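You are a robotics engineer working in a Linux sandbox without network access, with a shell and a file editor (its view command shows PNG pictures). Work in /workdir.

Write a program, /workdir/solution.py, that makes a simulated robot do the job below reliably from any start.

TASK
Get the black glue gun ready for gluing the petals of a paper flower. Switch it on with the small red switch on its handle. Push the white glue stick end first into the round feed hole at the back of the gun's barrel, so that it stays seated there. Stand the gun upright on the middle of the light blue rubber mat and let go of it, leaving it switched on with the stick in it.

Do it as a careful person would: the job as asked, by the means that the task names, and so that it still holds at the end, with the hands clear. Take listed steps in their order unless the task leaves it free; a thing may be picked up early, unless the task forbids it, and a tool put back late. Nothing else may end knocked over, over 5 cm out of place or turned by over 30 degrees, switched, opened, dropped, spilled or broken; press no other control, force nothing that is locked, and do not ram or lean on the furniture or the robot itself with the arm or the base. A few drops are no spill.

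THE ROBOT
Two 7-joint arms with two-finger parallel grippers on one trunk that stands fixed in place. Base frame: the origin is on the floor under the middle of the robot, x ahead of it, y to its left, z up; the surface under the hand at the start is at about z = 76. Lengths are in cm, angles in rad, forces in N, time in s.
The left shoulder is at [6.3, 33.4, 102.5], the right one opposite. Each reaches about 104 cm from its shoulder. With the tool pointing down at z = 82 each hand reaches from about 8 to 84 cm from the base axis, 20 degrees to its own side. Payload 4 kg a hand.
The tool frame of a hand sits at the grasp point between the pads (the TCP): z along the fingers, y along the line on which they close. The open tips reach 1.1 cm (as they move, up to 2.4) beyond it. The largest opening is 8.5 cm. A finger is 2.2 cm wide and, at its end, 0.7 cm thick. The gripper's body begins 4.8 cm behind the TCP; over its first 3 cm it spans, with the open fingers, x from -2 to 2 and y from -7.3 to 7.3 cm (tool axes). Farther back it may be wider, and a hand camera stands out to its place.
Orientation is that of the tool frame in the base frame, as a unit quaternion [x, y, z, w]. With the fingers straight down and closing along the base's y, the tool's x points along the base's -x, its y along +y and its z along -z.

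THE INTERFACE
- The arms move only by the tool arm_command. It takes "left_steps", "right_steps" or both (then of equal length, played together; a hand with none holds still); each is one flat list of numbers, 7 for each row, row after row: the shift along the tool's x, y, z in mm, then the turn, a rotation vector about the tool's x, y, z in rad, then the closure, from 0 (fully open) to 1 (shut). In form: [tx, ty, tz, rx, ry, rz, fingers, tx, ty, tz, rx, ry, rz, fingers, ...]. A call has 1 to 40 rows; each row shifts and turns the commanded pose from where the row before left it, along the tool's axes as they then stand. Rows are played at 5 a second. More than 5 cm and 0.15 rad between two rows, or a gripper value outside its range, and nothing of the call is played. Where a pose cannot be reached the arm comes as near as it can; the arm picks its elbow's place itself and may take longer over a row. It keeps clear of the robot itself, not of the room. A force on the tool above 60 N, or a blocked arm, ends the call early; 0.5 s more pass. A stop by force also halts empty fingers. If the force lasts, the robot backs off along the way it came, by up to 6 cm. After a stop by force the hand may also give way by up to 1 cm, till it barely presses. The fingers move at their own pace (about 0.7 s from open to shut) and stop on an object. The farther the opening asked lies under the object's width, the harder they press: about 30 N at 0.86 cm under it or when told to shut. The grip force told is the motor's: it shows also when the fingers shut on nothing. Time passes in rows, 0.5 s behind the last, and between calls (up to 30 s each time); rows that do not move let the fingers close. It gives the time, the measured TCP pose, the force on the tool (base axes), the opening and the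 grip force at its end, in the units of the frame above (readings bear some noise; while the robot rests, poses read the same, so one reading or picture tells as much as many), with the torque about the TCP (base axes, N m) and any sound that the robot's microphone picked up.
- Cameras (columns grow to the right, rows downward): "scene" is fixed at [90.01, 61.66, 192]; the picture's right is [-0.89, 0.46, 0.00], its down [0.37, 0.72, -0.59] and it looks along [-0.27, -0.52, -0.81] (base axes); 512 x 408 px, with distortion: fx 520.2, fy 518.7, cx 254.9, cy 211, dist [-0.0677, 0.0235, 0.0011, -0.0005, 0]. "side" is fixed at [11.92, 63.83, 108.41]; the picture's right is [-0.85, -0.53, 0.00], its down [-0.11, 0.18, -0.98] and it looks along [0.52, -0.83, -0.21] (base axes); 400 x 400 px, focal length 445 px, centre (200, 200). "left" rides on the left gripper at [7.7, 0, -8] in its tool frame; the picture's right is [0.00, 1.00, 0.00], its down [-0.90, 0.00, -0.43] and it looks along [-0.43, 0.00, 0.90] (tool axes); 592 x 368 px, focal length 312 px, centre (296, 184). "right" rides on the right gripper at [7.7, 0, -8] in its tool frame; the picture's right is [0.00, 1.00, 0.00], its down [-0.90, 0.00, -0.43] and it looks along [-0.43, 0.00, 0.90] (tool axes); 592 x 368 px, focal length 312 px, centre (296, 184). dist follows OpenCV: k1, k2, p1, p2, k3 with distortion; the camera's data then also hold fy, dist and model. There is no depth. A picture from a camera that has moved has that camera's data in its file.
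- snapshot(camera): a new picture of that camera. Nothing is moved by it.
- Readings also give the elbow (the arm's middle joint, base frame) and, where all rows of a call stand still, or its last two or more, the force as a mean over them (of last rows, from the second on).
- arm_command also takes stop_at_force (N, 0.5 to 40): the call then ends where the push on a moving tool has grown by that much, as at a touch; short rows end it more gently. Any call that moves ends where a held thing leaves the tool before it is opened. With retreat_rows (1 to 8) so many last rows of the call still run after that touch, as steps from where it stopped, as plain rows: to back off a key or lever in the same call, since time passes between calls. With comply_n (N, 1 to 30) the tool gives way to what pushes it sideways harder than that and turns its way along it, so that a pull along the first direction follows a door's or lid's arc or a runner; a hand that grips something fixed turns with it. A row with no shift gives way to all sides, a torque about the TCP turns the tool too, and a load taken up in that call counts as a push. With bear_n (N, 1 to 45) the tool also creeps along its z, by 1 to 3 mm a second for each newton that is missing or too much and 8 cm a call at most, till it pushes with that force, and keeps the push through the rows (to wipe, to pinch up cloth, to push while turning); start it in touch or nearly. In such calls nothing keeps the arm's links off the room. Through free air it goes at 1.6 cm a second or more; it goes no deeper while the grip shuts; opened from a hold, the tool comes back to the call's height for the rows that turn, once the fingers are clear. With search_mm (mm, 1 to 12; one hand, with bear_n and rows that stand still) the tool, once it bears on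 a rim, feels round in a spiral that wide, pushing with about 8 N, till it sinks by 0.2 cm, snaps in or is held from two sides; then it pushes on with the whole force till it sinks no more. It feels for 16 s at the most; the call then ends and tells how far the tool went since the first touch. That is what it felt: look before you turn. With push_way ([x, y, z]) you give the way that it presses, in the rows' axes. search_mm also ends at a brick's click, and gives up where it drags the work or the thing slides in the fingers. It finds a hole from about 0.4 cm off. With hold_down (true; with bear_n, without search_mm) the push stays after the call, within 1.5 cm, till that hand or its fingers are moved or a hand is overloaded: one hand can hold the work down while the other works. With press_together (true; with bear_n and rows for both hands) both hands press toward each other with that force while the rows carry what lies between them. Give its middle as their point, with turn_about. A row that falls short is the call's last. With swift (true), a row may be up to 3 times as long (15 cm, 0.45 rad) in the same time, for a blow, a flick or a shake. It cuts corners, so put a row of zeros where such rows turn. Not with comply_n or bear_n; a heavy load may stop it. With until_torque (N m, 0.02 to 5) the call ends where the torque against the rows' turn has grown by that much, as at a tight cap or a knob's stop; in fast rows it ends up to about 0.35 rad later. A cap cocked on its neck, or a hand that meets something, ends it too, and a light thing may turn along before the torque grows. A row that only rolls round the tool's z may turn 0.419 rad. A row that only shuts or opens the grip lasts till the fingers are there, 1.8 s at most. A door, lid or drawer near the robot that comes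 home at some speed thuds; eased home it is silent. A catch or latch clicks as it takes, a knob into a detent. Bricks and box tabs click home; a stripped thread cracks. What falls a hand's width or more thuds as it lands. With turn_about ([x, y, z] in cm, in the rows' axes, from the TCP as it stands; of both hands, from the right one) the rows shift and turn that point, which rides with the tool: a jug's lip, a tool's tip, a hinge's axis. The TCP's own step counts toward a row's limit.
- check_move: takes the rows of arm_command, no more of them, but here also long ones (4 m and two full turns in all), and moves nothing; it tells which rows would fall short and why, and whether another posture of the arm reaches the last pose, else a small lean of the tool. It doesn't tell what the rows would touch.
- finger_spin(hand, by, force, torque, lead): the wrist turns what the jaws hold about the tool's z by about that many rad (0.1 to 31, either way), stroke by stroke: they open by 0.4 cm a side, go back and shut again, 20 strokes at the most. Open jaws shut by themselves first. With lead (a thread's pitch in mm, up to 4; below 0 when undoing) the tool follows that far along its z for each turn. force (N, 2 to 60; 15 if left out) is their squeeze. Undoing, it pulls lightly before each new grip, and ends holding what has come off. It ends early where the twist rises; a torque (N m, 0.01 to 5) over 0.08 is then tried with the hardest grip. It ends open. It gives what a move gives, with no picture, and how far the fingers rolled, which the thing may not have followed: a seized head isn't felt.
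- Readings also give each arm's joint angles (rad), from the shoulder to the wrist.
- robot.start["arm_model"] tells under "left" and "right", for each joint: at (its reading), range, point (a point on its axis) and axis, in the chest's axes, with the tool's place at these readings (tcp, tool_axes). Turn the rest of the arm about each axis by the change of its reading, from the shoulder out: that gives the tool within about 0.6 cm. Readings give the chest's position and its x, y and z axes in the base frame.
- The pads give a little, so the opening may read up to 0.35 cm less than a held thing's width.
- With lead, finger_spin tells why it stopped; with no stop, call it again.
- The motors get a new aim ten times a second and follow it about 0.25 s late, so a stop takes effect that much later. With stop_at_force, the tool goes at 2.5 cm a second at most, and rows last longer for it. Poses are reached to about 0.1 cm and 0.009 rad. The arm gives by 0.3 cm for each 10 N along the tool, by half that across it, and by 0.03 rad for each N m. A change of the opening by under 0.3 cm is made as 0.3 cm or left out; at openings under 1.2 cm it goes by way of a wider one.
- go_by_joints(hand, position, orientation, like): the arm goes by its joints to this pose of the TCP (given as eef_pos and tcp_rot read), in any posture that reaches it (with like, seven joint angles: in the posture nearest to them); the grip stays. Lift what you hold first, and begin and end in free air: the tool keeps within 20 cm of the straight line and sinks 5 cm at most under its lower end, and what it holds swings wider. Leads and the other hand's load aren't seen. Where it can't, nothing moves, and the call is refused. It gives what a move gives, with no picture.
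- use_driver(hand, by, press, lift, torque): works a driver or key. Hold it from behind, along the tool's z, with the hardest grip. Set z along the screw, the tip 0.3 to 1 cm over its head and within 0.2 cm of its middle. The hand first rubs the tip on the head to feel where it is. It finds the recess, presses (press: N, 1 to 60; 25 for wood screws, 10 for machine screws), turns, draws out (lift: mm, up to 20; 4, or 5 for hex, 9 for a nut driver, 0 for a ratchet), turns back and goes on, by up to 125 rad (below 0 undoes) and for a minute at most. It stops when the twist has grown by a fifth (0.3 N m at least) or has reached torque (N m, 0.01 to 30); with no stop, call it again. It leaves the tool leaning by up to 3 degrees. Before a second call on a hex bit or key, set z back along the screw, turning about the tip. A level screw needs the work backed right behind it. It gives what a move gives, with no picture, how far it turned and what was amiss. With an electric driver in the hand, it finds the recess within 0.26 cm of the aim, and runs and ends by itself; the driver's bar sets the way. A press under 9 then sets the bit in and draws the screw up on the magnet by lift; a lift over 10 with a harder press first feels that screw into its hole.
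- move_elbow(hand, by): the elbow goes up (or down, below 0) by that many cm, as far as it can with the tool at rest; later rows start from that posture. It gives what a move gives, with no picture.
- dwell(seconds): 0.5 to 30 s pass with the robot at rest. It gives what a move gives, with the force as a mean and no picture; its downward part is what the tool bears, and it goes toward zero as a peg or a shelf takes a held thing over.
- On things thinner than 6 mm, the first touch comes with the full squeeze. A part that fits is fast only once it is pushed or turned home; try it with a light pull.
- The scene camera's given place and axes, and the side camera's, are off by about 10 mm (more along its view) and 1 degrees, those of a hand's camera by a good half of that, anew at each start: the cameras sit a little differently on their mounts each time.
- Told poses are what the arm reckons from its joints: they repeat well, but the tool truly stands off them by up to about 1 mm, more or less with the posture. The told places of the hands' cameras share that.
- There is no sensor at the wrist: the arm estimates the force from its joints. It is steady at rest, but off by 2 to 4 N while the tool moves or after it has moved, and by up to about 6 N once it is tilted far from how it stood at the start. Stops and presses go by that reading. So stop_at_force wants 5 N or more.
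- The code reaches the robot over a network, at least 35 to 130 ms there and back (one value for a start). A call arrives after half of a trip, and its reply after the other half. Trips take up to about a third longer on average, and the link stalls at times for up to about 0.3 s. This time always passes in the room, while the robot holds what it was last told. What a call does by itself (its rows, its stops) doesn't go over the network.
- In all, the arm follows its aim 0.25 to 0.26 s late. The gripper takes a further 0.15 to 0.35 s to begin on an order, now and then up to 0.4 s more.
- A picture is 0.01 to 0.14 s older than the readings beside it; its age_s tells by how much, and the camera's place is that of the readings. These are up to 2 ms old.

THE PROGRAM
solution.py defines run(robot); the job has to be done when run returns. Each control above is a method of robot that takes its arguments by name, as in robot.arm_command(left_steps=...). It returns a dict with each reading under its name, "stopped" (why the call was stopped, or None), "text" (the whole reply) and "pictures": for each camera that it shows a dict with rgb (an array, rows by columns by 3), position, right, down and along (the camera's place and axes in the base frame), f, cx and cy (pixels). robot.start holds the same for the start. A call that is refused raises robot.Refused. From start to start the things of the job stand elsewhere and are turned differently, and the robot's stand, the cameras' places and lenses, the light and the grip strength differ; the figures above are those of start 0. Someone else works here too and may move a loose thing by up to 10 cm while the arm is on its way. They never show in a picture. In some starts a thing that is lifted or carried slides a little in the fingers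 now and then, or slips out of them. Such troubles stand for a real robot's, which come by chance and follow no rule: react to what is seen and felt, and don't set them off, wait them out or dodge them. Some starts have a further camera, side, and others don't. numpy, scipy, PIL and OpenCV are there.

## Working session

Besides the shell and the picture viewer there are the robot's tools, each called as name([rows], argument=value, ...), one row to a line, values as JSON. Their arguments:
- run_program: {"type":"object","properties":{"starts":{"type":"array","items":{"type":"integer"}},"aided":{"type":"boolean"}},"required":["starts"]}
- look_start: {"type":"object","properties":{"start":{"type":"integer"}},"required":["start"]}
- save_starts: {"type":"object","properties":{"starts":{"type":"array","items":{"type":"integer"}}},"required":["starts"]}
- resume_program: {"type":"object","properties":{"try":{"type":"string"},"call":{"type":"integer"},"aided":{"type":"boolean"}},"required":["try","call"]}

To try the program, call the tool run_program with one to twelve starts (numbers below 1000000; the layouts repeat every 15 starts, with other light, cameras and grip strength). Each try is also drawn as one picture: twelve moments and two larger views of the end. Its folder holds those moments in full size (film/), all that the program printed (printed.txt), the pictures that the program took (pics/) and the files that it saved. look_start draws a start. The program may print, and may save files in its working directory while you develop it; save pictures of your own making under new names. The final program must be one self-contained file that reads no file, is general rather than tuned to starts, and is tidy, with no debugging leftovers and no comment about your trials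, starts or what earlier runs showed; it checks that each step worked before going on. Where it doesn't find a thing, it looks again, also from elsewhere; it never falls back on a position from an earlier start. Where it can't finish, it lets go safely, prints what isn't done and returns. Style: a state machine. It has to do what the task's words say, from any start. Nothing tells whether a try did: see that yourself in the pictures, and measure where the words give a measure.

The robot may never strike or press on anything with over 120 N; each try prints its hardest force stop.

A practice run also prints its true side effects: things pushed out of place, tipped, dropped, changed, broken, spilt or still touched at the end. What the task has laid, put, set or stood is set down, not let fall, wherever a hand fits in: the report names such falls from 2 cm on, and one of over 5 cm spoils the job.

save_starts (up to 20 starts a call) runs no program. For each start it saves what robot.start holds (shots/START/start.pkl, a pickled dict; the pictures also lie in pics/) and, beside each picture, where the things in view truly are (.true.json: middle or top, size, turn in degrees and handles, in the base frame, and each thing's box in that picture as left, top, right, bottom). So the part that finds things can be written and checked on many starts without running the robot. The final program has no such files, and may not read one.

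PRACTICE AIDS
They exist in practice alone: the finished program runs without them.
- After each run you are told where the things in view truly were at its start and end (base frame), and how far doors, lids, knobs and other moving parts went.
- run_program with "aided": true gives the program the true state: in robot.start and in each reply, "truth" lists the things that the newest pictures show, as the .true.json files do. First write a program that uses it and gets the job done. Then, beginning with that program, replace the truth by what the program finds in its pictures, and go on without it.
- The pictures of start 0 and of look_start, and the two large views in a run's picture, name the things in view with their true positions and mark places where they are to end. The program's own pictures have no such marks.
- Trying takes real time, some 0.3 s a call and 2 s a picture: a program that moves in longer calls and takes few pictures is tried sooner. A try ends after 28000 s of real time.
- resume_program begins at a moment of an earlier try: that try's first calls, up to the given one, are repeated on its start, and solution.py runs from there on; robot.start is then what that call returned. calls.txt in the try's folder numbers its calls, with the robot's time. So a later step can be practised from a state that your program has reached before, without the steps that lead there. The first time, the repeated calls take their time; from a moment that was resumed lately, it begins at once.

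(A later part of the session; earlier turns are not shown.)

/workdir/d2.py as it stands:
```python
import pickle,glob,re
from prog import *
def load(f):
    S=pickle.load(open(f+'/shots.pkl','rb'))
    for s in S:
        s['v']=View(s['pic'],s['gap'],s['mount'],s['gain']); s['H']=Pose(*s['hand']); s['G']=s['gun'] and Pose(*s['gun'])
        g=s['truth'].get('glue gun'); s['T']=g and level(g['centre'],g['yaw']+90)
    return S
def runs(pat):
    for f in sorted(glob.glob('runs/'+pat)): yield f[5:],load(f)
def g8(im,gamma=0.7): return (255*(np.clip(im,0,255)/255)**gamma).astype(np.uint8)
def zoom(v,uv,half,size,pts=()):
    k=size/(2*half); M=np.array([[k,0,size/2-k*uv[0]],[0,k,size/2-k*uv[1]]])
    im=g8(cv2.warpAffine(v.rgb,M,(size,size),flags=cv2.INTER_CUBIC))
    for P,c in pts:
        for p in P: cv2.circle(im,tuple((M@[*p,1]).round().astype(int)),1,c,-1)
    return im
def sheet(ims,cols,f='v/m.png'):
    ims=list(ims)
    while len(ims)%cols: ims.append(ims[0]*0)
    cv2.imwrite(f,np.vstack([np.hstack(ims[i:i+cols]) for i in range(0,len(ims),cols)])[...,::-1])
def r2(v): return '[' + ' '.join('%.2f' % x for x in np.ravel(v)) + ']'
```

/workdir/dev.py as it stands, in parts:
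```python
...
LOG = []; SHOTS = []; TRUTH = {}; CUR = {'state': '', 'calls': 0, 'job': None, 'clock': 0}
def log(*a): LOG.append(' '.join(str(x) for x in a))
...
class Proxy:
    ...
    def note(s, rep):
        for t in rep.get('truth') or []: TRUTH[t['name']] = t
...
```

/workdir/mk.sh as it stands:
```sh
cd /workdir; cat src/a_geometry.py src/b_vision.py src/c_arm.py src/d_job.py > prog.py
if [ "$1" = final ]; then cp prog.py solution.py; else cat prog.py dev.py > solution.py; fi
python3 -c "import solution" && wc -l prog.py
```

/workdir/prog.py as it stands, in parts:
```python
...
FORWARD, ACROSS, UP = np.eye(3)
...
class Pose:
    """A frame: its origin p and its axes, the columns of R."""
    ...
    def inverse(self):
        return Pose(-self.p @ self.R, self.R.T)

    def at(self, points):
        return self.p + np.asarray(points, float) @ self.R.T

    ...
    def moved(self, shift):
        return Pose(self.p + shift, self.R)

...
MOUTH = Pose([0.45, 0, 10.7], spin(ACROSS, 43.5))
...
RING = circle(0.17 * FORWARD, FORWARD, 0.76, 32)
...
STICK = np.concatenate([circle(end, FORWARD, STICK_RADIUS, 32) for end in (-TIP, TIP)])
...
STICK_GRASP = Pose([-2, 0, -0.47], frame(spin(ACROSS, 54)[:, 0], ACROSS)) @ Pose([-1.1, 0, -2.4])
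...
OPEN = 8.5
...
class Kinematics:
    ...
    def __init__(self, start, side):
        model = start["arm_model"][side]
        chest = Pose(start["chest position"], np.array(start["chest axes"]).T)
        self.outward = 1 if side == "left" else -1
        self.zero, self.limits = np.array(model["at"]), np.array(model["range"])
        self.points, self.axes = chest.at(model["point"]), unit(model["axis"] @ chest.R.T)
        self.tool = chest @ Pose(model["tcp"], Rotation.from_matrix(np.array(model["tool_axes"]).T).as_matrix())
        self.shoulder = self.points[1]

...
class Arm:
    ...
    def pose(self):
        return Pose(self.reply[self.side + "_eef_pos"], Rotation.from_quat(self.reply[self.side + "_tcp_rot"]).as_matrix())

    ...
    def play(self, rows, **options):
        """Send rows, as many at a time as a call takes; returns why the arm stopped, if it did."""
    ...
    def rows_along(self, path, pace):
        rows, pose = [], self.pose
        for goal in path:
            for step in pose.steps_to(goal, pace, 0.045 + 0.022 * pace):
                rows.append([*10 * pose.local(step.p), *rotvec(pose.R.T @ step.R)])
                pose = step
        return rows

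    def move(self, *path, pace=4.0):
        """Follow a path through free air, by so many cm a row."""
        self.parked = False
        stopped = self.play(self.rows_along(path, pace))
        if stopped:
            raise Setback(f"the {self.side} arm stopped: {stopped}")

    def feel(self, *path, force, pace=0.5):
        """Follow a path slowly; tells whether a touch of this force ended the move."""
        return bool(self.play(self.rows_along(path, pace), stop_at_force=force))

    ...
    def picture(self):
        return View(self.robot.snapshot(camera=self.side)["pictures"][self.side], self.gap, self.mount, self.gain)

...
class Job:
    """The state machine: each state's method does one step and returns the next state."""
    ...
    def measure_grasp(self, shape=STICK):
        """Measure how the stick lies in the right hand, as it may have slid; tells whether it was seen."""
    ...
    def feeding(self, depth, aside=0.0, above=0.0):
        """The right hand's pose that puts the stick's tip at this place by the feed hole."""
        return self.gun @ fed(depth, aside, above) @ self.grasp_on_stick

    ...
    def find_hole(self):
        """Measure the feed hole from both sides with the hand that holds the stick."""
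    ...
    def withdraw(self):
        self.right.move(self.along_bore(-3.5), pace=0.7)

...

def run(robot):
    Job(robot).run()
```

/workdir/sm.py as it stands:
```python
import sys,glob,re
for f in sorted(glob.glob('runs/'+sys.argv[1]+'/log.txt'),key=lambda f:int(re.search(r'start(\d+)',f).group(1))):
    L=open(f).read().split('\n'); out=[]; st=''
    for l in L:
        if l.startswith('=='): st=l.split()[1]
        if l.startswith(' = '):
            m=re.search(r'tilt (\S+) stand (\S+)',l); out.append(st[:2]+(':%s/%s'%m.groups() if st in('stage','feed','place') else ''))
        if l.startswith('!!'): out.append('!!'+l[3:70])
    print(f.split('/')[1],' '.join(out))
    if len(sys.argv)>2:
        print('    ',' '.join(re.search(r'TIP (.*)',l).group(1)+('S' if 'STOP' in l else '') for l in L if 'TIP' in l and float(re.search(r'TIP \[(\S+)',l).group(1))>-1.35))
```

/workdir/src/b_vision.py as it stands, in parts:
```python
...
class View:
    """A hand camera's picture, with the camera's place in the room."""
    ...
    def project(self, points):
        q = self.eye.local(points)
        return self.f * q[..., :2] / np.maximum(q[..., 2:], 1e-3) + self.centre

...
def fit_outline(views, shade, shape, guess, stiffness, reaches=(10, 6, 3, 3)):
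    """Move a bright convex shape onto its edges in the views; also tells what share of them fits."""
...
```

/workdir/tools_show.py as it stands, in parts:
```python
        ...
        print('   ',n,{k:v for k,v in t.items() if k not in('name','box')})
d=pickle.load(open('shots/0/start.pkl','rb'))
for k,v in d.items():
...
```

```bash
cd /workdir; python3 sm.py '018*' 1 | cut -c1-700; for s in 102 109; do echo $s; grep -E "calibrate" runs/018_start$s/log.txt;  sed -n '/^== pick/,/^== inspect/p' runs/018_start$s/log.txt | grep -E "fit_outline|^==" | cut -c1-150 | head -16; done
```

```text
018_start100 su se in st:None/None in sw in pi ho fe:None/None in ch pl:None/None in ch re
     [-1.16 -0.05 0.07] [-0.62 -0.06 -0.02] [1.42 0.06 -0.00] [2.86 0.06 0.01]S
018_start101 su se in st:None/None in sw in pi ho fe:None/None in ch pl:None/None in ch re
     [-1.18 -0.12 0.04] [-0.55 0.01 0.01] [1.37 0.05 0.07] [2.86 -0.00 0.08]S
018_start102 su se in st:None/None in sw in pi ho !! feed Setback('the stick did not find the feed hole') fe:None/None re in pi ho fe:None/None in ch !! place Setback('the left arm stopped: stopped in row 7 (left hand): pl:None/None re in ch pl:None/None in ch re
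     [-1.19 0.09 0.01] [-0.51 -0.08 0.06] [0.18 -0.10 0.06]S [-1.13 0.01 0.24] [-0.53 -0.04 0.03] [0.19 -0.05 0.13]S [-1.24 0.11 -0.02] [-0.46 -0.01 -0.22] [0.28 -0.02 -0.15]S [-1.27 0.13 0.03] [-0.44 0.16 -0.05] [0.31 0.14 0.02]S [-1.28 -0.07 -0.02] [-0.42 -0.10 -0.00] [0.20 -0.14 0.01]S [-1.23 0.14 0.14] [-0.51 0.15 0.22] [0.32 0.07 0.24]S [-1.15 -0.06 0.18] [-0.49 -0.05 0.22] [0.32 -0.13 0.29]S [-1.28 0.15 -0.21] [-0.50 0.14 -0.22] [0.38 0.08 -0.14]S [-1.14 -0.05 -0.21] [-0.53 -0.13 -0.15] [0.30 -0.21 -0.11]S [-1.21 0.03 -0.03] [-0.52 -0.02 -0.04] [1.38 -0.05 -0.02] [3.03 -0.09 0.05]
018_start103 su se in se in se in st:None/None in sw in pi ho fe:None/None in ch pl:None/None in ch re
     [-1.19 0.01 0.05] [-0.51 -0.04 -0.00] [1.43 0.02 0.03] [2.92 -0.03 0.02] [2.64 -0.04 0.75]S
018_start104 su se in se in st:None/None in sw in pi ho fe:None/None in ch pl:None/None in ch re
     [-1.20 -0.04 -0.07] [-0.51 0.03 0.12] [1.29 0.00 0.04] [3.00 0.00 0.04]
018_start105 su se in st:None/None in sw in pi ho fe:None/None in ch !! place Setback('the left arm stopped: stopped in row 8 (left hand): pl:None/None re in ch pl:None/None in ch re
     [-1.26 -0.05 -0.03] [-0.47 0.05 0.06] [1.24 -0.07 -0.05] [2.87 -0.10 -0.06]S
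018_start106 su se in st:None/None in sw in pi ho fe:None/None in ch pl:None/None in ch re
     [-1.18 0.00 -0.05] [-0.56 -0.06 -0.03] [1.32 0.01 -0.02] [2.67 -0.06 0.03]S
018_start107 su se in st:None/None in sw in pi ho fe:None/None in ch !! place Setback('the gun slipped out of the fingers') pl:None/None re in in ch pl:None/None in ch re
     [-1.31 -4.54 4.76] [-1.27 -0.01 0.08] [-0.45 -0.08 -0.05] [1.18 -0.03 0.13] [2.47 -0.01 0.07]S [2.60 -0.01 0.48]S
018_start108 su se in st:None/None in sw in pi ho fe:None/None in ch !! place Setback('the left arm stopped: stopped in row 7 (left hand): pl:None/None re in ch pl:None/None in ch re
     [-1.16 0.02 0.07] [-0.48 -0.01 0.06] [-0.02 -0.01 -0.05]S [-1.23 -0.01 0.10] [-0.43 -0.07 0.17] [0.04 -0.02 0.14]S [-1.26 0.05 -0.01] [-0.53 -0.00 -0.19] [0.12 -0.08 -0.03]S [-1.17 0.04 0.04] [-0.53 0.18 0.03] [1.36 0.13 -0.11] [3.00 0.07 -0.12]
018_start109 su se in st:None/None in sw in pi ho !! feed Setback('the stick did not find the feed hole') fe:None/None re in pi ho fe:None/None in ch pl:None/None in ch re
     [-1.23 0.10 -0.03] [-0.47 -0.10 -0.05] [-0.01 -0.03 -0.04]S [-1.22 -0.00 0.09] [-0.51 -0.07 0.19] [0.08 -0.03 0.13]S [-1.16 0.04 -0.20] [-0.52 -0.10 -0.12] [-0.05 -0.10 -0.11]S [-1.21 0.05 -0.02] [-0.58 0.15 -0.00] [-0.03 0.05 0.02]S [-1.27 -0.13 0.04] [-0.45 -0.11 -0.07] [0.02 -0.10 -0.02]S [-1.20 0.08 0.13] [-0.44 0.13 0.27] [0.03 0.13 0.28]S [-1.30 -4.45 4.73] [-1.27 -0.14 0.24] [-0.50 -0.10 0.21] [0.21 -0.14 0.11]S [-1.21 0.14 -0.18] [-0.45 0.12 -0.25] [0.23 0.10 -0.19]S [-1.10 -0.02 -0.15] [-0.61 -0.08 -0.27] [0.34 -0.19 -0.24]S [-1.29 -0.03 0.01] [-0.46 0.04 0.05] [1.35 0.05 -0.11] [3.03 -0.02 -0.07]S
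018_start110 su se in st:None/None in sw in pi ho fe:None/None in ch pl:None/None in ch re
     [-1.16 0.00 0.01] [-0.52 -0.08 0.00] [1.35 -0.06 0.03] [2.93 -0.11 0.04]S
018_start111 su se in st:None/None in sw in pi ho fe:None/None in ch pl:None/None in ch re
     [-1.25 -0.07 0.02] [-0.43 0.10 0.03] [1.31 0.00 -0.01] [3.03 -0.06 -0.01]S
102
  . calibrate [0.08 0.13 -0.11][0.39 0.27 0.33][1.21 1.19 1.26]
  . calibrate [0.25 -0.16 -0.41][-0.39 0.00 0.32][1.16 1.16 1.24]
== pick call 73 t 132
  . fit_outline whiteness share 0.86 shift [0.31 -0.10 -0.00] turn [-0.00 -0.24 -0.36] at [69.78 -8.26 76.55]
  . fit_outline whiteness share 0.97 shift [-0.06 0.09 0.03] turn [0.00 1.36 0.06] at [53.74 -8.18 95.08]
== hold call 85 t 164
== feed call 92 t 189
  . fit_outline redness share 1.00 shift [-0.13 0.07 -0.02] turn [-0.00 -0.01 0.00] at [54.00 0.50 86.77]
  . fit_outline whiteness share 0.94 shift [-0.09 0.03 0.05] turn [0.00 0.25 -0.24] at [53.94 -6.00 93.01]
  . fit_outline redness share 1.00 shift [-0.00 0.00 0.05] turn [-0.00 -0.00 0.00] at [54.00 0.53 86.81]
  . fit_outline whiteness share 0.97 shift [-0.00 -0.03 -0.07] turn [0.00 -0.09 0.06] at [53.97 -6.11 92.98]
  . fit_outline redness share 1.00 shift [0.03 -0.00 0.00] turn [0.00 -0.00 0.00] at [54.00 0.56 86.79]
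  . fit_outline whiteness share 0.95 shift [0.06 0.01 0.05] turn [-0.00 0.47 0.19] at [53.91 -5.85 93.00]
  . fit_outline redness share 1.00 shift [-0.06 0.02 0.05] turn [0.00 -0.01 0.00] at [53.98 0.55 86.86]
  . fit_outline whiteness share 0.94 shift [-0.02 0.01 0.02] turn [0.00 0.35 0.00] at [53.92 -5.97 93.02]
  . fit_outline redness share 1.00 shift [0.11 -0.03 0.00] turn [0.00 -0.00 -0.00] at [54.02 0.63 86.79]
  . fit_outline whiteness share 0.94 shift [-0.02 -0.02 -0.02] turn [-0.00 0.32 0.05] at [53.87 -6.03 93.13]
  . fit_outline redness share 1.00 shift [-0.08 0.00 0.05] turn [-0.00 -0.00 0.00] at [54.01 0.61 86.88]
109
  . calibrate [0.07 -0.01 0.12][-0.29 1.00 -0.23][1.08 1.13 1.23]
  . calibrate [-0.48 -0.38 0.14][0.19 0.13 0.20][1.35 1.47 1.67]
== pick call 77 t 142
  . fit_outline whiteness share 1.00 shift [-0.09 -0.07 0.00] turn [0.01 -0.03 0.19] at [60.07 1.91 76.55]
  . fit_outline whiteness share 0.66 shift [-0.18 -0.09 -0.27] turn [0.00 1.25 -1.76] at [51.77 -20.27 94.87]
== hold call 89 t 174
== feed call 96 t 198
  . fit_outline redness share 1.00 shift [-0.13 0.01 0.07] turn [-0.00 0.01 -0.00] at [52.09 -11.37 86.84]
  . fit_outline whiteness share 0.72 shift [0.00 -0.00 0.10] turn [0.00 -0.38 0.03] at [51.91 -17.76 92.96]
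  . fit_outline redness share 1.00 shift [0.02 0.02 0.08] turn [-0.00 -0.00 -0.01] at [52.08 -11.30 86.88]
  . fit_outline whiteness share 0.77 shift [0.00 0.00 0.06] turn [0.00 -1.20 -0.12] at [51.85 -17.91 93.06]
  . fit_outline redness share 1.00 shift [0.15 -0.03 0.02] turn [-0.00 0.02 -0.00] at [52.11 -11.18 86.80]
  . fit_outline whiteness share 0.80 shift [-0.03 -0.01 0.02] turn [0.01 -1.14 0.49] at [51.83 -17.80 93.10]
  . fit_outline redness share 1.00 shift [0.01 0.01 0.11] turn [-0.00 0.01 -0.00] at [52.10 -11.10 86.87]
  . fit_outline whiteness share 0.98 shift [-0.05 0.04 0.11] turn [0.00 -0.38 1.02] at [51.75 -17.76 93.10]
  . fit_outline redness share 1.00 shift [0.14 0.01 0.04] turn [-0.00 0.01 -0.00] at [52.10 -10.97 86.80]
  . fit_outline whiteness share 0.95 shift [0.09 -0.02 -0.22] turn [0.01 3.08 0.66] at [51.83 -17.71 92.90]
  . fit_outline redness share 1.00 shift [-0.01 0.01 0.14] turn [-0.00 0.00 -0.00] at [52.09 -10.88 86.91]
```

```bash
cd /workdir && cat > t_m.py <<'E'
from d2 import *
ims=[]
for st in (102,109,108):
    S=load('runs/018_start%d'%st)
    F=[i for i,s in enumerate(S) if s['state']=='feed']
    G=S[F[2]]['G']
    for i in F[:3]:
        s=S[i]; v=s['v']; m=G@MOUTH
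        pts=[(v.project(m.at(RING)),(0,255,0))]
        if i==F[2]:
            st_,sh=fit_outline([v], View.whiteness, STICK, s['H']@STICK_GRASP.inverse(), [0.3, 3, 0.5, 100, 3, 30])
            pts.append((v.project(st_.at(STICK)),(255,0,255)))
            ims.append(zoom(v,v.project(m.p),40,360,pts))
            ims.append(zoom(v,v.project(st_.p),130,360,pts))
        else: ims.append(zoom(v,v.project(m.p),40,360,pts))
sheet(ims,4)
E
python3 t_m.py; sed -n '/^== feed/,/^== rec/p' runs/018_start102/log.txt | cut -c1-200 | head -26
```

```text
== feed call 92 t 189
   #93 190.1 r n5  [58.56 -1.17 97.79] F [-0.6, -2.2, 1.5] gap 1.08  TIP [-1.36 -4.42 4.83]
   #94 snap 30 right
   #95 191.8 r n5  [49.58 -1.15 97.87] F [0.9, -2.8, 3.1] gap 1.08  TIP [-1.52 4.51 4.84]
   #96 snap 31 right
   #97 193.5 r n5  [54.05 -6.39 96.11] F [0.6, -1.3, 3.9] gap 1.08  TIP [-4.06 -0.02 -0.04]
  . fit_outline redness share 1.00 shift [-0.13 0.07 -0.02] turn [-0.00 -0.01 0.00] at [54.00 0.50 86.77]
   #98 snap 32 right
  . fit_outline whiteness share 0.94 shift [-0.09 0.03 0.05] turn [0.00 0.25 -0.24] at [53.94 -6.00 93.01]
   #99 195.7 r n7  [54.03 -5.13 94.83] F [1.0, -2.5, 2.4] gap 1.08  TIP [-2.21 -0.04 0.01]
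   #100 197.1 r n4  [53.91 -4.39 94.13] F [0.0, -1.7, 2.2] gap 1.08  TIP [-1.19 0.09 0.01]
   #101 198.3 r n3  [54.13 -3.89 93.68] F [0.1, -3.2, 1.3] gap 1.08  TIP [-0.51 -0.08 0.06]
   #102 201.3 r n19 5 [54.16 -3.38 93.21] F [-0.8, -2.5, 2.2] gap 1.08 STOP stopped in row 12 (right hand): the force on the tool change TIP [0.18 -0.10 0.06]
   #103 203.1 r n6  [54.07 -6.13 95.73] F [0.2, -0.6, 0.9] gap 1.08  TIP [-3.55 -0.07 -0.01]
   #104 204.6 r n4  [58.59 -1.42 97.80] F [-2.0, -0.5, 3.6] gap 1.08  TIP [-1.49 -4.49 4.80]
   #105 snap 33 right
   #106 206.4 r n5  [49.54 -1.19 97.82] F [1.3, -2.1, 1.6] gap 1.08  TIP [-1.48 4.50 4.81]
   #107 snap 34 right
   #108 208.1 r n5  [54.06 -6.47 96.12] F [-0.5, -4.4, 2.8] gap 1.08  TIP [-4.07 -0.09 0.02]
  . fit_outline redness share 1.00 shift [-0.00 0.00 0.05] turn [-0.00 -0.00 0.00] at [54.00 0.53 86.81]
   #109 snap 35 right
  . fit_outline whiteness share 0.97 shift [-0.00 -0.03 -0.07] turn [0.00 -0.09 0.06] at [53.97 -6.11 92.98]
   #110 210.4 r n7  [53.90 -4.97 94.86] F [-0.7, -1.6, 3.0] gap 1.08  TIP [-2.12 0.09 0.02]
   #111 211.8 r n4  [54.00 -4.10 94.34] F [2.0, -2.3, 3.4] gap 1.08  TIP [-1.13 0.01 0.24]
   #112 213.0 r n3  [54.02 -3.81 93.78] F [0.7, -0.6, 1.7] gap 1.08  TIP [-0.53 -0.04 0.03]
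   #113 215.8 r n19 5 [54.08 -3.22 93.36] F [-0.3, -2.7, 3.3] gap 1.08 STOP stopped in row 11 (right hand): the force on the tool change TIP [0.19 -0.05 0.13]
```

View /workdir/v/m.png

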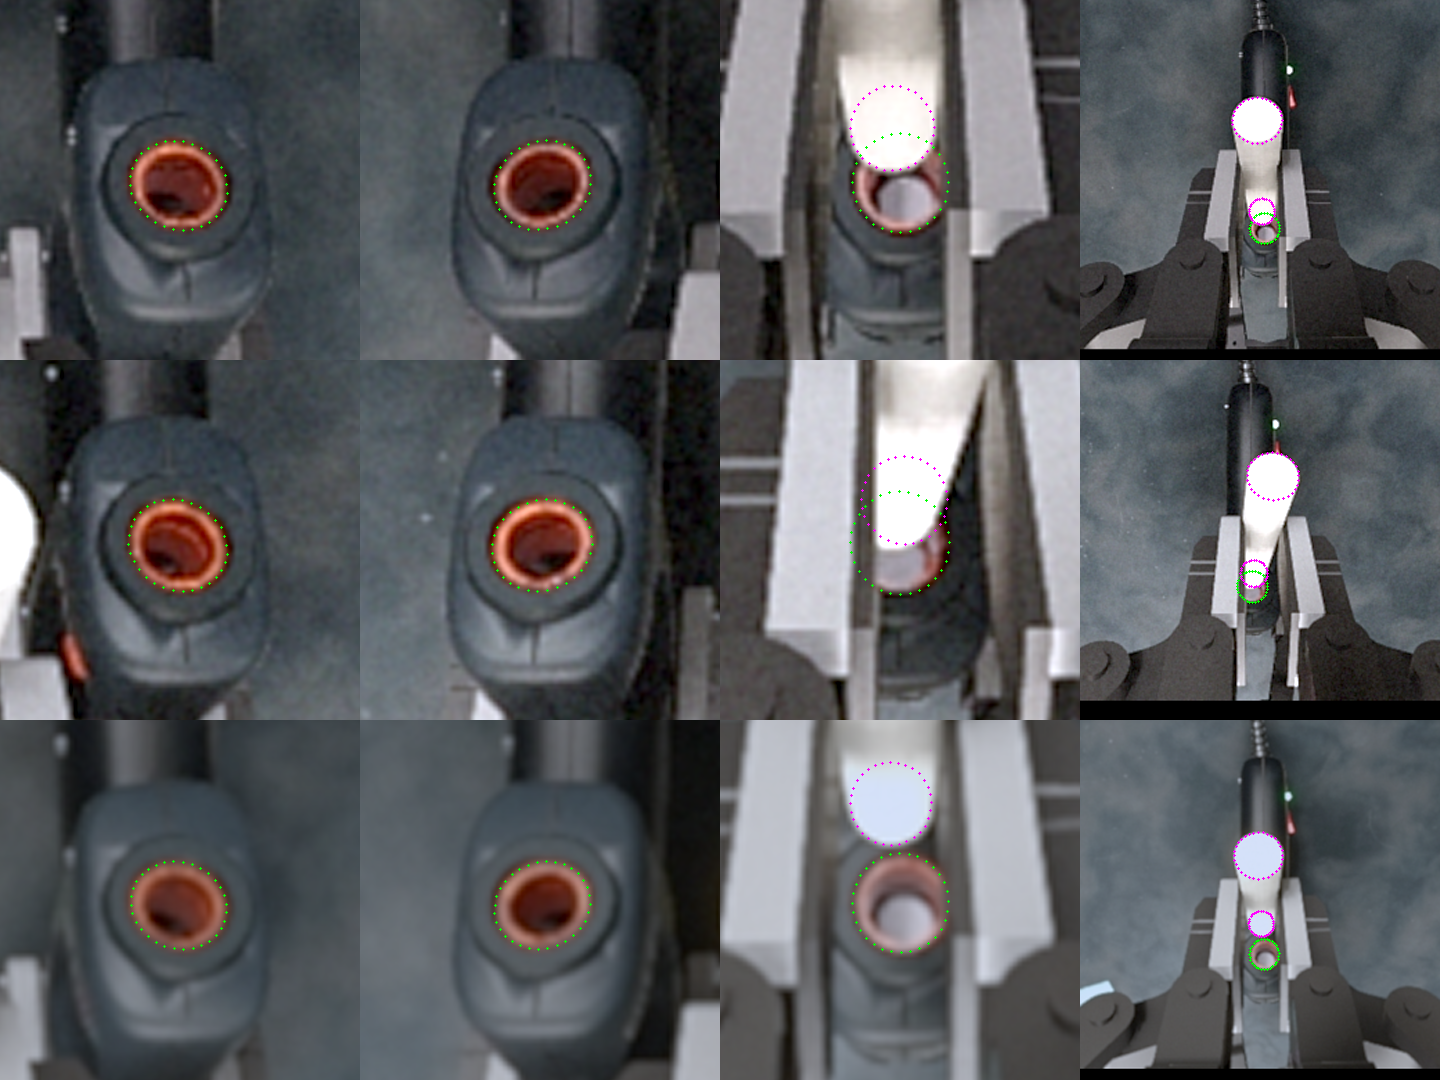

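```bash
cd /workdir && ls shots | head -3; ls runs/018_start102; sed -n 90,95p runs/018_start102/calls.txt | cut -c1-150; cat > mkexp.py <<'E'
# usage: mkexp.py run call body.py  -> solution.py that resumes with the job's state taken from that run
import sys,pickle,numpy as np
run,call,body=sys.argv[1],int(sys.argv[2]),open(sys.argv[3]).read()
S=pickle.load(open('runs/%s/shots.pkl'%run,'rb')); st=pickle.load(open('shots/0/start.pkl','rb'))
nxt=[s for s in S if s['call']>call][0]
cam={s['cam']:(s['mount'].tolist(),s['gain'].tolist()) for s in S}
dev=open('dev.py').read(); dev=dev[:dev.index('def run(robot)')]
open('solution.py','w').write(open('prog.py').read()+dev+'''
ARM=%r
CAM=%r
GUN=%r
def run(robot):
    robot.start['arm_model']=ARM
    robot.start.setdefault('chest position',[0,0,102.49]); robot.start.setdefault('chest axes',np.eye(3).tolist())
    job=CUR['job']=Job(Proxy(robot)); job.gun=Pose(GUN[0],np.array(GUN[1])); job.room=np.ones((91,91),np.float32)*20
    for a in (job.left,job.right):
        a.mount,a.gain=map(np.array,CAM[a.side]); a.closure=1 if a.gap<3.7 else 1-a.gap/OPEN
    job.grasp_on_stick=STICK_GRASP
    try: body(job,job.robot)
    except Exception: log(traceback.format_exc()); print('CRASH', traceback.format_exc()[-400:])
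    finally:
        open('log.txt', 'w').write('\\n'.join(LOG) + '\\n'); pickle.dump(SHOTS, open('shots.pkl', 'wb'))
'''%(st['arm_model'],cam,(nxt['gun'][0].tolist(),nxt['gun'][1].tolist()))+body)
E
cat > b1.py <<'E'
def tr(job):
    T=TRUTH; s=T['hot glue stick']; g=T['glue gun']
    log('TRUTH',s,g)
def body(job,robot):
    CUR['state']='feed'
    for k in range(2):
        job.find_hole(); job.measure_grasp(); job.left.picture(); tr(job)
        for depth in (-2.2,-1.2,-0.5): job.right.move(job.feeding(depth),pace=0.3)
        job.right.picture(); job.left.picture(); tr(job)
        job.right.feel(job.feeding(1.3),force=5,pace=0.1)
        job.right.picture(); job.left.picture(); tr(job)
        job.withdraw()
E
python3 mkexp.py 018_start102 92 b1.py && python3 -c "import solution"
```

```text
0
1
10
calls.txt
film
film.png
log.txt
pics
printed.txt
shots.pkl
solution.py
90 182.4 s snapshot
91 187.0 s arm_command
92 188.6 s arm_command
93 190.1 s arm_command
94 190.2 s snapshot
95 191.8 s arm_command
```

resume_program(try="018_start102", call=92, aided=true)

```text
start 102: the program ran to its end; ended at 221 s after 32 calls; force stops 0; side effects: glue gun is still touched; glue stick is still touched; picture: runs/019_start102/film.png
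truly, at the start (base frame, cm): hot glue stick middle [70.0, -8.0, 76.5], turned 0.0 degrees; glue gun's feed hole top [82.3, -18.8, 84.8], turned -77.0 degrees; glue gun middle [79.8, -19.3, 82.1], turned -77.0 degrees; silicone drip mat middle [67.6, 20.7, 76.1], turned 157.0 degrees
truly, at the end (base frame, cm): hot glue stick middle [53.9, -5.6, 92.9], turned -24.0 degrees; glue gun's feed hole top [54.2, 2.7, 84.8], turned -1.0 degrees; glue gun middle [54.1, 0.1, 82.1], turned -1.0 degrees; silicone drip mat middle [67.6, 20.7, 76.1], turned 157.0 degrees; glue gun trigger middle [54.1, 1.9, 79.5], turned to -0.0 degrees (shut 0.0, open 18.0); wire stand middle [54.2, 7.1, 76.6], turned to 0.7 degrees (shut 0.0, open 95.0); crepe petal middle [83.7, 13.6, 76.1], its own corners [[82.4, 16.1, 76.2], [81.8, 12.1, 76.2], [85.3, 11.7, 76.2], [85.5, 15.8, 76.2]], 100% lying open; bamboo skewer middle [50.0, 40.0, 76.1], turned -90.0 degrees; crepe petal middle [66.7, 38.2, 76.1], its own corners [[64.1, 37.0, 76.2], [68.1, 36.1, 76.2], [68.7, 39.7, 76.2], [64.6, 40.2, 76.1]], 100% lying open; magenta paper flower middle [100.6, 2.6, 79.3], turned -90.0 degrees; pink paper flower middle [102.5, 8.9, 79.2], turned -90.0 degrees; glue gun cord middle [69.4, -41.7, 76.8]
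truly, parts that move: glue gun trigger turns from 0 (shut) to 18 (open) degrees: -0 at the start, -0 to -0 on the way, -0 at the end; wire stand turns from 0 (shut) to 95 (open) degrees: 0.8 at the start, 0.1 to 1.5 on the way, 0.7 at the end; pliers handle turns from 0 (shut) to 24 (open) degrees: 12 at the start, 12 to 12 on the way, 12 at the end; glue gun switch turns from -12 (shut) to 12 (open) degrees: 12 at the start, 12 to 12 on the way, 12 at the end
```

```bash
cd /workdir && grep -E "TRUTH|fit_out| 5 \[" runs/019_start102/log.txt | cut -c1-420; cat > t_m.py <<'E'
from d2 import *
import sys
S=load('runs/'+sys.argv[1]); ims=[]
for i in (2,4,6,3,5,7):
    s=S[i]; v=s['v']; m=S[4]['G']@MOUTH
    pts=[(v.project(m.at(RING)),(0,255,0))]
    ims.append(zoom(v,v.project(m.p),40 if s['cam']=='right' else 70,400,pts))
sheet(ims,3)
E
python3 t_m.py 019_start102
```

```text
  . fit_outline redness share 1.00 shift [-0.07 0.06 -0.05] turn [-0.00 -0.00 0.00] at [54.01 0.53 86.72]
  . fit_outline whiteness share 0.98 shift [-0.13 0.08 0.01] turn [0.01 1.54 0.00] at [53.93 -6.03 93.05]
TRUTH {'name': 'hot glue stick', 'centre': [54.0, -5.9, 93.1], 'size': [1.1, 1.0, 10.0], 'yaw': -5.0, 'tilt': 45, 'foot_top_z': [89.1, 97.0]} {'name': 'glue gun', 'centre': [54.1, 0.1, 82.1], 'size': [3.1, 22.3, 12.0], 'yaw': -1.0, 'tilt': 1, 'foot_top_z': [75.9, 88.2]}
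TRUTH {'name': 'hot glue stick', 'centre': [54.0, -3.4, 90.5], 'size': [1.1, 1.0, 10.0], 'yaw': -5.0, 'tilt': 47, 'foot_top_z': [86.7, 94.3]} {'name': 'glue gun', 'centre': [54.1, 0.1, 82.1], 'size': [3.1, 22.3, 12.0], 'yaw': -1.0, 'tilt': 1, 'foot_top_z': [75.9, 88.2]}
   #13 203.1 r n18 5 [54.00 -2.50 92.38] F [0.6, 0.2, 0.2] gap 1.08  TIP [1.35 0.02 -0.02]
TRUTH {'name': 'hot glue stick', 'centre': [54.0, -2.1, 89.2], 'size': [1.1, 1.0, 10.0], 'yaw': -5.0, 'tilt': 47, 'foot_top_z': [85.4, 93.1]} {'name': 'glue gun', 'centre': [54.1, 0.1, 82.1], 'size': [3.1, 22.3, 12.0], 'yaw': -1.0, 'tilt': 1, 'foot_top_z': [75.9, 88.2]}
  . fit_outline redness share 1.00 shift [-0.15 0.00 0.05] turn [0.00 -0.00 0.00] at [54.01 0.45 86.86]
  . fit_outline whiteness share 0.95 shift [-0.02 0.04 0.02] turn [0.00 0.17 -0.11] at [53.93 -5.97 92.95]
TRUTH {'name': 'hot glue stick', 'centre': [54.0, -5.9, 93.0], 'size': [1.1, 1.0, 10.0], 'yaw': -5.0, 'tilt': 47, 'foot_top_z': [89.1, 96.8]} {'name': 'glue gun', 'centre': [54.1, 0.1, 82.1], 'size': [3.1, 22.3, 12.0], 'yaw': -1.0, 'tilt': 1, 'foot_top_z': [75.9, 88.2]}
TRUTH {'name': 'hot glue stick', 'centre': [54.0, -3.4, 90.7], 'size': [1.1, 1.0, 10.0], 'yaw': -24.0, 'tilt': 47, 'foot_top_z': [86.7, 94.7]} {'name': 'glue gun', 'centre': [54.1, 0.1, 82.1], 'size': [3.1, 22.3, 12.0], 'yaw': -1.0, 'tilt': 1, 'foot_top_z': [75.9, 88.2]}
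   #29 219.1 r n18 5 [54.06 -2.60 92.53] F [-0.1, -1.1, 1.0] gap 1.08  TIP [1.33 0.04 0.03]
TRUTH {'name': 'hot glue stick', 'centre': [54.1, -2.1, 89.5], 'size': [1.1, 1.0, 10.0], 'yaw': -23.0, 'tilt': 47, 'foot_top_z': [85.5, 93.5]} {'name': 'glue gun', 'centre': [54.1, 0.1, 82.1], 'size': [3.1, 22.3, 12.0], 'yaw': -1.0, 'tilt': 1, 'foot_top_z': [75.9, 88.2]}
```

View /workdir/v/m.png

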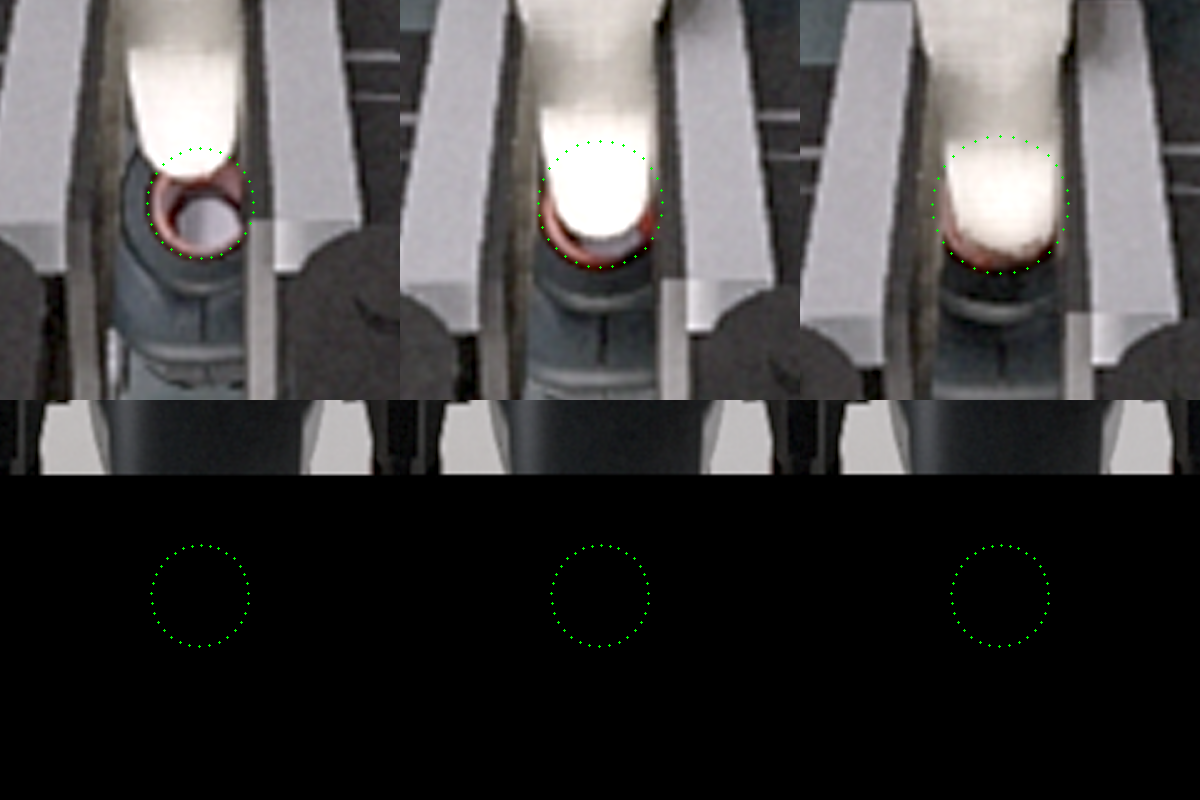

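```bash
cd /workdir && for s in 102 105 107 108 100 106; do echo $s; awk '/^== place/{n++} n==1' runs/018_start$s/log.txt | grep -vE "snap|gun_is_at" | cut -c1-175 | awk '/fit_gun/{print; exit} {print}' | tail -n +5 | grep -v "^ = \|^== insp" | head -11; done
```

```text
102
   #262 479.5 l n7  [54.02 13.51 89.73] F [0.1, -3.4, -0.2] gap 6.51 
   #264 484.2 l n20 10 [53.96 7.03 82.04] F [2.0, -3.2, 1.5] gap 6.51 
   #265 485.6 l n1  [54.03 7.03 82.11] F [1.1, -2.6, 1.6] gap 3.08 
   #266 487.4 l n25  [55.26 9.30 86.08] F [0.3, -3.6, -0.8] gap 0.0 STOP stopped in row 7 (left hand): the held thing left the tool; 
!!  place Setback('the left arm stopped: stopped in row 7 (left hand): the held thing left the tool; the commanded pose is now the measured one')
== recover call 266 t 487
   #267 488.6 l n1  [55.28 9.32 86.08] F [0.6, -3.4, -0.5] gap 2.99 
   #268 489.9 l n1  [55.28 9.32 86.08] F [0.6, -3.4, -0.6] gap 5.47 
   #269 491.9 l n3  [55.03 15.74 93.71] F [0.2, -2.7, 0.1] gap 5.47 
   #270 493.5 l n4  [55.06 15.64 106.98] F [-0.6, -1.4, 0.0] gap 8.49 
   #271 506.0 l JOINTS  [50.04 11.42 106.97] F [1.0, -1.7, 0.9] gap 8.49 
105
   #129 261.6 l n7  [51.90 8.84 89.71] F [0.2, 0.2, -1.4] gap 6.51 
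   #131 266.3 l n20 10 [51.95 2.38 82.08] F [0.5, -0.1, -1.1] gap 6.51 
   #132 267.8 l n1  [51.96 2.39 82.10] F [0.7, 0.0, -0.8] gap 3.07 
   #133 269.8 l n25  [52.25 6.29 86.10] F [1.1, -0.5, -1.3] gap 0.0 STOP stopped in row 8 (left hand): the held thing left the tool; 
!!  place Setback('the left arm stopped: stopped in row 8 (left hand): the held thing left the tool; the commanded pose is now the measured one')
== recover call 133 t 270
   #134 271.2 l n1  [52.25 6.27 86.09] F [0.8, -0.4, -1.4] gap 3.01 
   #135 272.8 l n1  [52.25 6.28 86.09] F [0.7, -0.6, -1.5] gap 5.49 
   #136 274.1 l n3  [51.78 12.71 93.78] F [1.2, -1.0, -1.7] gap 5.49 
   #137 275.6 l n4  [51.69 12.67 107.00] F [0.1, 0.5, -2.4] gap 8.49 
   #138 288.1 l JOINTS  [49.21 7.56 106.98] F [0.8, -0.4, -2.1] gap 8.49 
107
   #128 252.6 l n1  [54.07 6.85 82.11] F [0.4, 0.0, -1.2] gap 3.07 
   #129 257.0 l n19  [66.39 18.40 86.60] F [-1.7, -0.7, 3.4] gap 0.0 
!!  place Setback('the gun slipped out of the fingers')
== recover call 129 t 257
   #130 259.2 l n1  [66.39 18.42 86.70] F [-0.9, -1.7, -0.1] gap 2.99 
   #131 260.4 l n1  [66.39 18.42 86.71] F [-1.8, -0.7, -0.6] gap 5.51 
   #132 261.6 l n3  [60.62 21.45 93.77] F [1.2, -0.8, -0.9] gap 5.48 
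   #133 267.0 l n24  [50.03 11.36 100.69] F [-0.7, -2.0, -2.0] gap 8.47 
   #135 268.9 l n6  [44.78 3.78 101.47] F [0.1, -1.6, -0.1] gap 8.53 
   #137 270.8 l n6  [45.80 -5.05 101.20] F [1.9, -0.2, -1.4] gap 8.47 
  . fit_gun [54.01 0.64 76.00] 90 found 0 missing 14 kinds 0 
108
   #165 301.6 l n1  [54.41 6.89 82.11] F [0.9, 0.0, 0.4] gap 3.08 
   #166 303.5 l n24  [55.57 8.90 86.11] F [0.7, 1.2, 0.7] gap 0.0 STOP stopped in row 7 (left hand): the held thing left the tool; 
!!  place Setback('the left arm stopped: stopped in row 7 (left hand): the held thing left the tool; the commanded pose is now the measured one')
== recover call 166 t 304
   #167 304.8 l n1  [55.59 8.91 86.10] F [0.1, 1.4, 0.0] gap 3.01 
   #168 306.0 l n1  [55.58 8.91 86.09] F [0.1, 1.4, 0.0] gap 5.49 
   #169 307.2 l n3  [54.81 15.28 93.84] F [-0.3, 0.2, 0.9] gap 5.49 
   #170 311.4 l n18  [50.29 11.30 100.60] F [2.1, 0.2, 1.6] gap 8.47 
   #172 313.2 l n6  [44.93 3.74 101.53] F [-0.5, 0.6, 1.7] gap 8.47 
   #174 315.2 l n6  [46.06 -5.04 101.29] F [-0.4, 1.2, 0.9] gap 8.47 
  . fit_gun [54.49 0.02 76.09] 84 found 13 missing 1 kinds 5 
100
   #130 272.6 l n1  [54.04 6.46 82.10] F [0.8, 1.5, -1.6] gap 3.09 
   #131 278.0 l n24  [72.42 18.07 86.06] F [0.8, -1.4, -4.7] gap 3.09 
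   #132 280.2 l n8 5 [72.46 18.13 82.46] F [0.8, 1.1, -3.1] gap 3.09 
   #133 281.4 l n1  [72.45 18.15 82.54] F [0.6, 1.2, -1.7] gap 3.93 
   #134 282.6 l n1  [72.46 18.14 82.49] F [0.4, 1.3, -1.3] gap 6.39 
   #135 283.9 l n3  [72.87 23.13 91.14] F [0.0, 1.2, -1.3] gap 6.39 
   #136 288.1 l n18  [65.39 20.38 101.12] F [0.4, -0.4, -1.1] gap 8.52 
   #138 289.9 l n6  [62.18 11.95 101.48] F [0.9, 1.0, 0.4] gap 8.52 
   #140 291.9 l n5  [64.73 4.01 101.22] F [1.0, -0.6, -0.3] gap 8.52 
  . fit_gun [71.70 11.94 76.07] 84 found 13 missing 0 kinds 5 
106
   #131 280.6 l n7  [55.09 12.96 89.77] F [3.0, -1.7, 1.7] gap 6.52 
   #133 285.6 l n21 10 [54.84 6.53 82.03] F [2.6, -1.5, 3.0] gap 6.52 
   #134 287.1 l n1  [54.84 6.54 82.03] F [3.3, -1.5, 2.9] gap 3.1 
   #135 292.1 l n22  [65.22 24.98 86.07] F [2.3, -2.0, -1.7] gap 3.1 
   #136 294.3 l n8 5 [65.33 24.84 82.37] F [2.3, 0.1, -0.6] gap 3.1 
   #137 295.9 l n1  [65.33 24.83 82.39] F [1.9, -0.2, 1.0] gap 3.89 
   #138 297.3 l n1  [65.33 24.83 82.39] F [1.9, -0.1, 0.9] gap 6.41 
   #139 298.6 l n3  [63.90 31.12 90.06] F [2.7, -0.3, 1.9] gap 6.41 
   #140 301.8 l n13  [59.30 25.97 101.19] F [1.3, 0.2, 0.1] gap 8.5 
   #142 303.1 l n2  [59.19 25.99 106.99] F [1.4, 1.2, 0.0] gap 8.5 
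   #143 318.9 l JOINTS  [57.04 17.33 106.97] F [1.3, 0.1, 0.1] gap 8.5 
```

View /workdir/runs/018_start107/film.png

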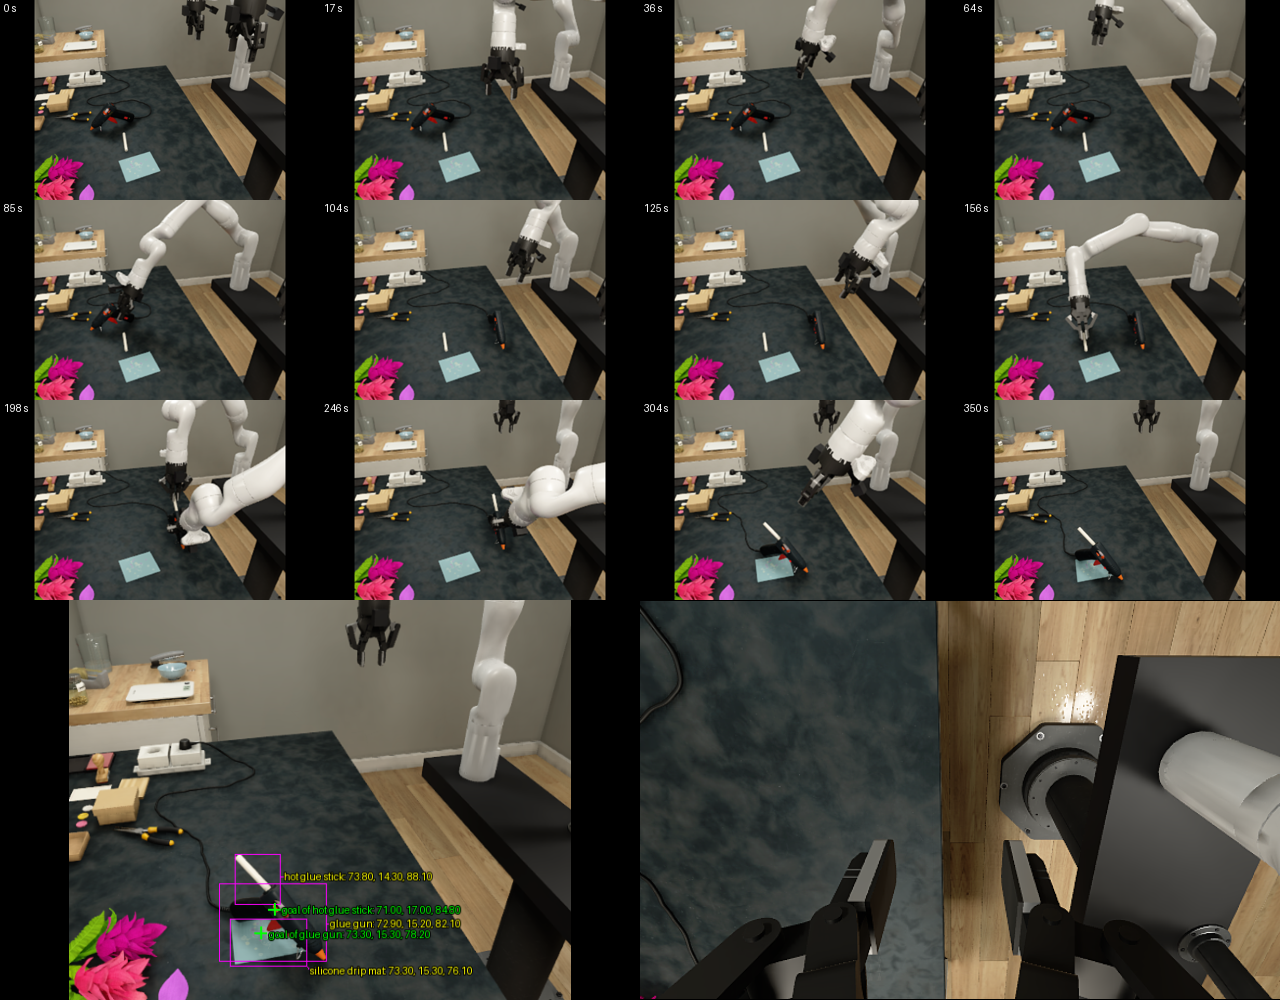

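```bash
cd /workdir && cat > b1.py <<'E'
def tr(job,robot):
    robot.r.snapshot(camera='scene'); rep=robot.r.snapshot(camera='side') if 'side' in robot.start['pictures'] else robot.r.snapshot(camera='scene'); robot.note(rep)
    g=TRUTH['glue gun']
    log('TRUTH',g['centre'],g['yaw'],g['tilt'],g['foot_top_z'],'grip',job.left.reply['left_grip_force'])
def body(job,robot):
    CUR['state']='place'; a=job.left
    robot.start.setdefault('pictures',{})
    tr(job,robot)
    for k in range(4):
        a.play(a.rows_along([a.pose.moved(1*UP)],1.2)); tr(job,robot)
    for k in range(4):
        a.play(a.rows_along([a.pose.moved([0.3,2,0])],1.2)); tr(job,robot)
E
python3 mkexp.py 018_start105 132 b1.py && python3 -c "import solution"
```

```text
(no output)
```

resume_program(try="018_start105", call=132, aided=true)

```text
start 105: the program ran to its end; ended at 277 s after 26 calls; force stops 0; side effects: glue gun is still touched; picture: runs/020_start105/film.png
truly, at the start (base frame, cm): hot glue stick middle [60.0, -8.0, 76.5], turned 0.0 degrees; glue gun's feed hole top [83.3, -14.6, 84.8], turned -64.0 degrees; glue gun middle [81.1, -15.7, 82.1], turned -64.0 degrees; silicone drip mat middle [56.3, 19.8, 76.1], turned 65.0 degrees; bamboo skewer middle [40.0, 40.0, 76.1], turned -90.0 degrees; crepe petal middle [56.7, 38.2, 76.1], its own corners [[54.1, 37.0, 76.2], [58.1, 36.1, 76.2], [58.7, 39.7, 76.2], [54.6, 40.2, 76.1]], 100% lying open
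truly, at the end (base frame, cm): hot glue stick middle [53.4, 2.7, 89.0], turned 1.0 degrees; glue gun's feed hole top [53.3, 6.6, 85.8], turned 0.0 degrees; glue gun middle [53.3, 4.1, 83.0], turned 0.0 degrees; silicone drip mat middle [56.3, 19.8, 76.1], turned 65.0 degrees; glue gun trigger middle [53.3, 5.8, 80.5], turned to -0.0 degrees (shut 0.0, open 18.0); crepe petal middle [73.7, 13.6, 76.1], its own corners [[72.4, 16.1, 76.2], [71.8, 12.1, 76.2], [75.3, 11.7, 76.2], [75.5, 15.8, 76.2]], 100% lying open; crepe petal middle [56.7, 38.2, 76.1], its own corners [[54.1, 37.0, 76.2], [58.1, 36.1, 76.2], [58.7, 39.7, 76.2], [54.6, 40.2, 76.1]], 100% lying open; magenta paper flower middle [90.6, 2.6, 79.3], turned -90.0 degrees; pink paper flower middle [92.5, 8.9, 79.2], turned -90.0 degrees; crepe petal middle [67.9, 37.8, 76.2], its own corners [[66.0, 35.7, 76.2], [70.0, 36.5, 76.1], [69.1, 39.9, 76.1], [65.2, 38.7, 76.2]], 100% lying open; bamboo skewer middle [40.0, 40.0, 76.1], turned -90.0 degrees; crepe petal middle [57.8, 44.2, 76.2], its own corners [[55.8, 42.2, 76.2], [59.8, 42.8, 76.1], [59.1, 46.2, 76.1], [55.2, 45.3, 76.2]], 100% lying open; crepe petal middle [69.2, 44.4, 76.1], its own corners [[66.5, 43.6, 76.2], [70.3, 42.1, 76.2], [71.4, 45.6, 76.2], [67.4, 46.6, 76.2]], 100% lying open; glue gun cord middle [62.5, -41.6, 76.8]; paper bud middle [78.4, 47.6, 76.7], turned -88.0 degrees; crepe petal middle [55.4, 51.2, 76.1], its own corners [[54.1, 48.7, 76.2], [57.7, 50.4, 76.2], [56.0, 53.6, 76.2], [52.6, 51.5, 76.2]], 100% lying open
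truly, parts that move: glue gun trigger turns from 0 (shut) to 18 (open) degrees: -0 at the start, -0 to -0 on the way, -0 at the end; pliers handle turns from 0 (shut) to 24 (open) degrees: 12 at the start, 12 to 12 on the way, 12 at the end; wire stand turns from 0 (shut) to 95 (open) degrees: 0.7 at the start, -0 to 8.4 on the way, 8.4 at the end
```

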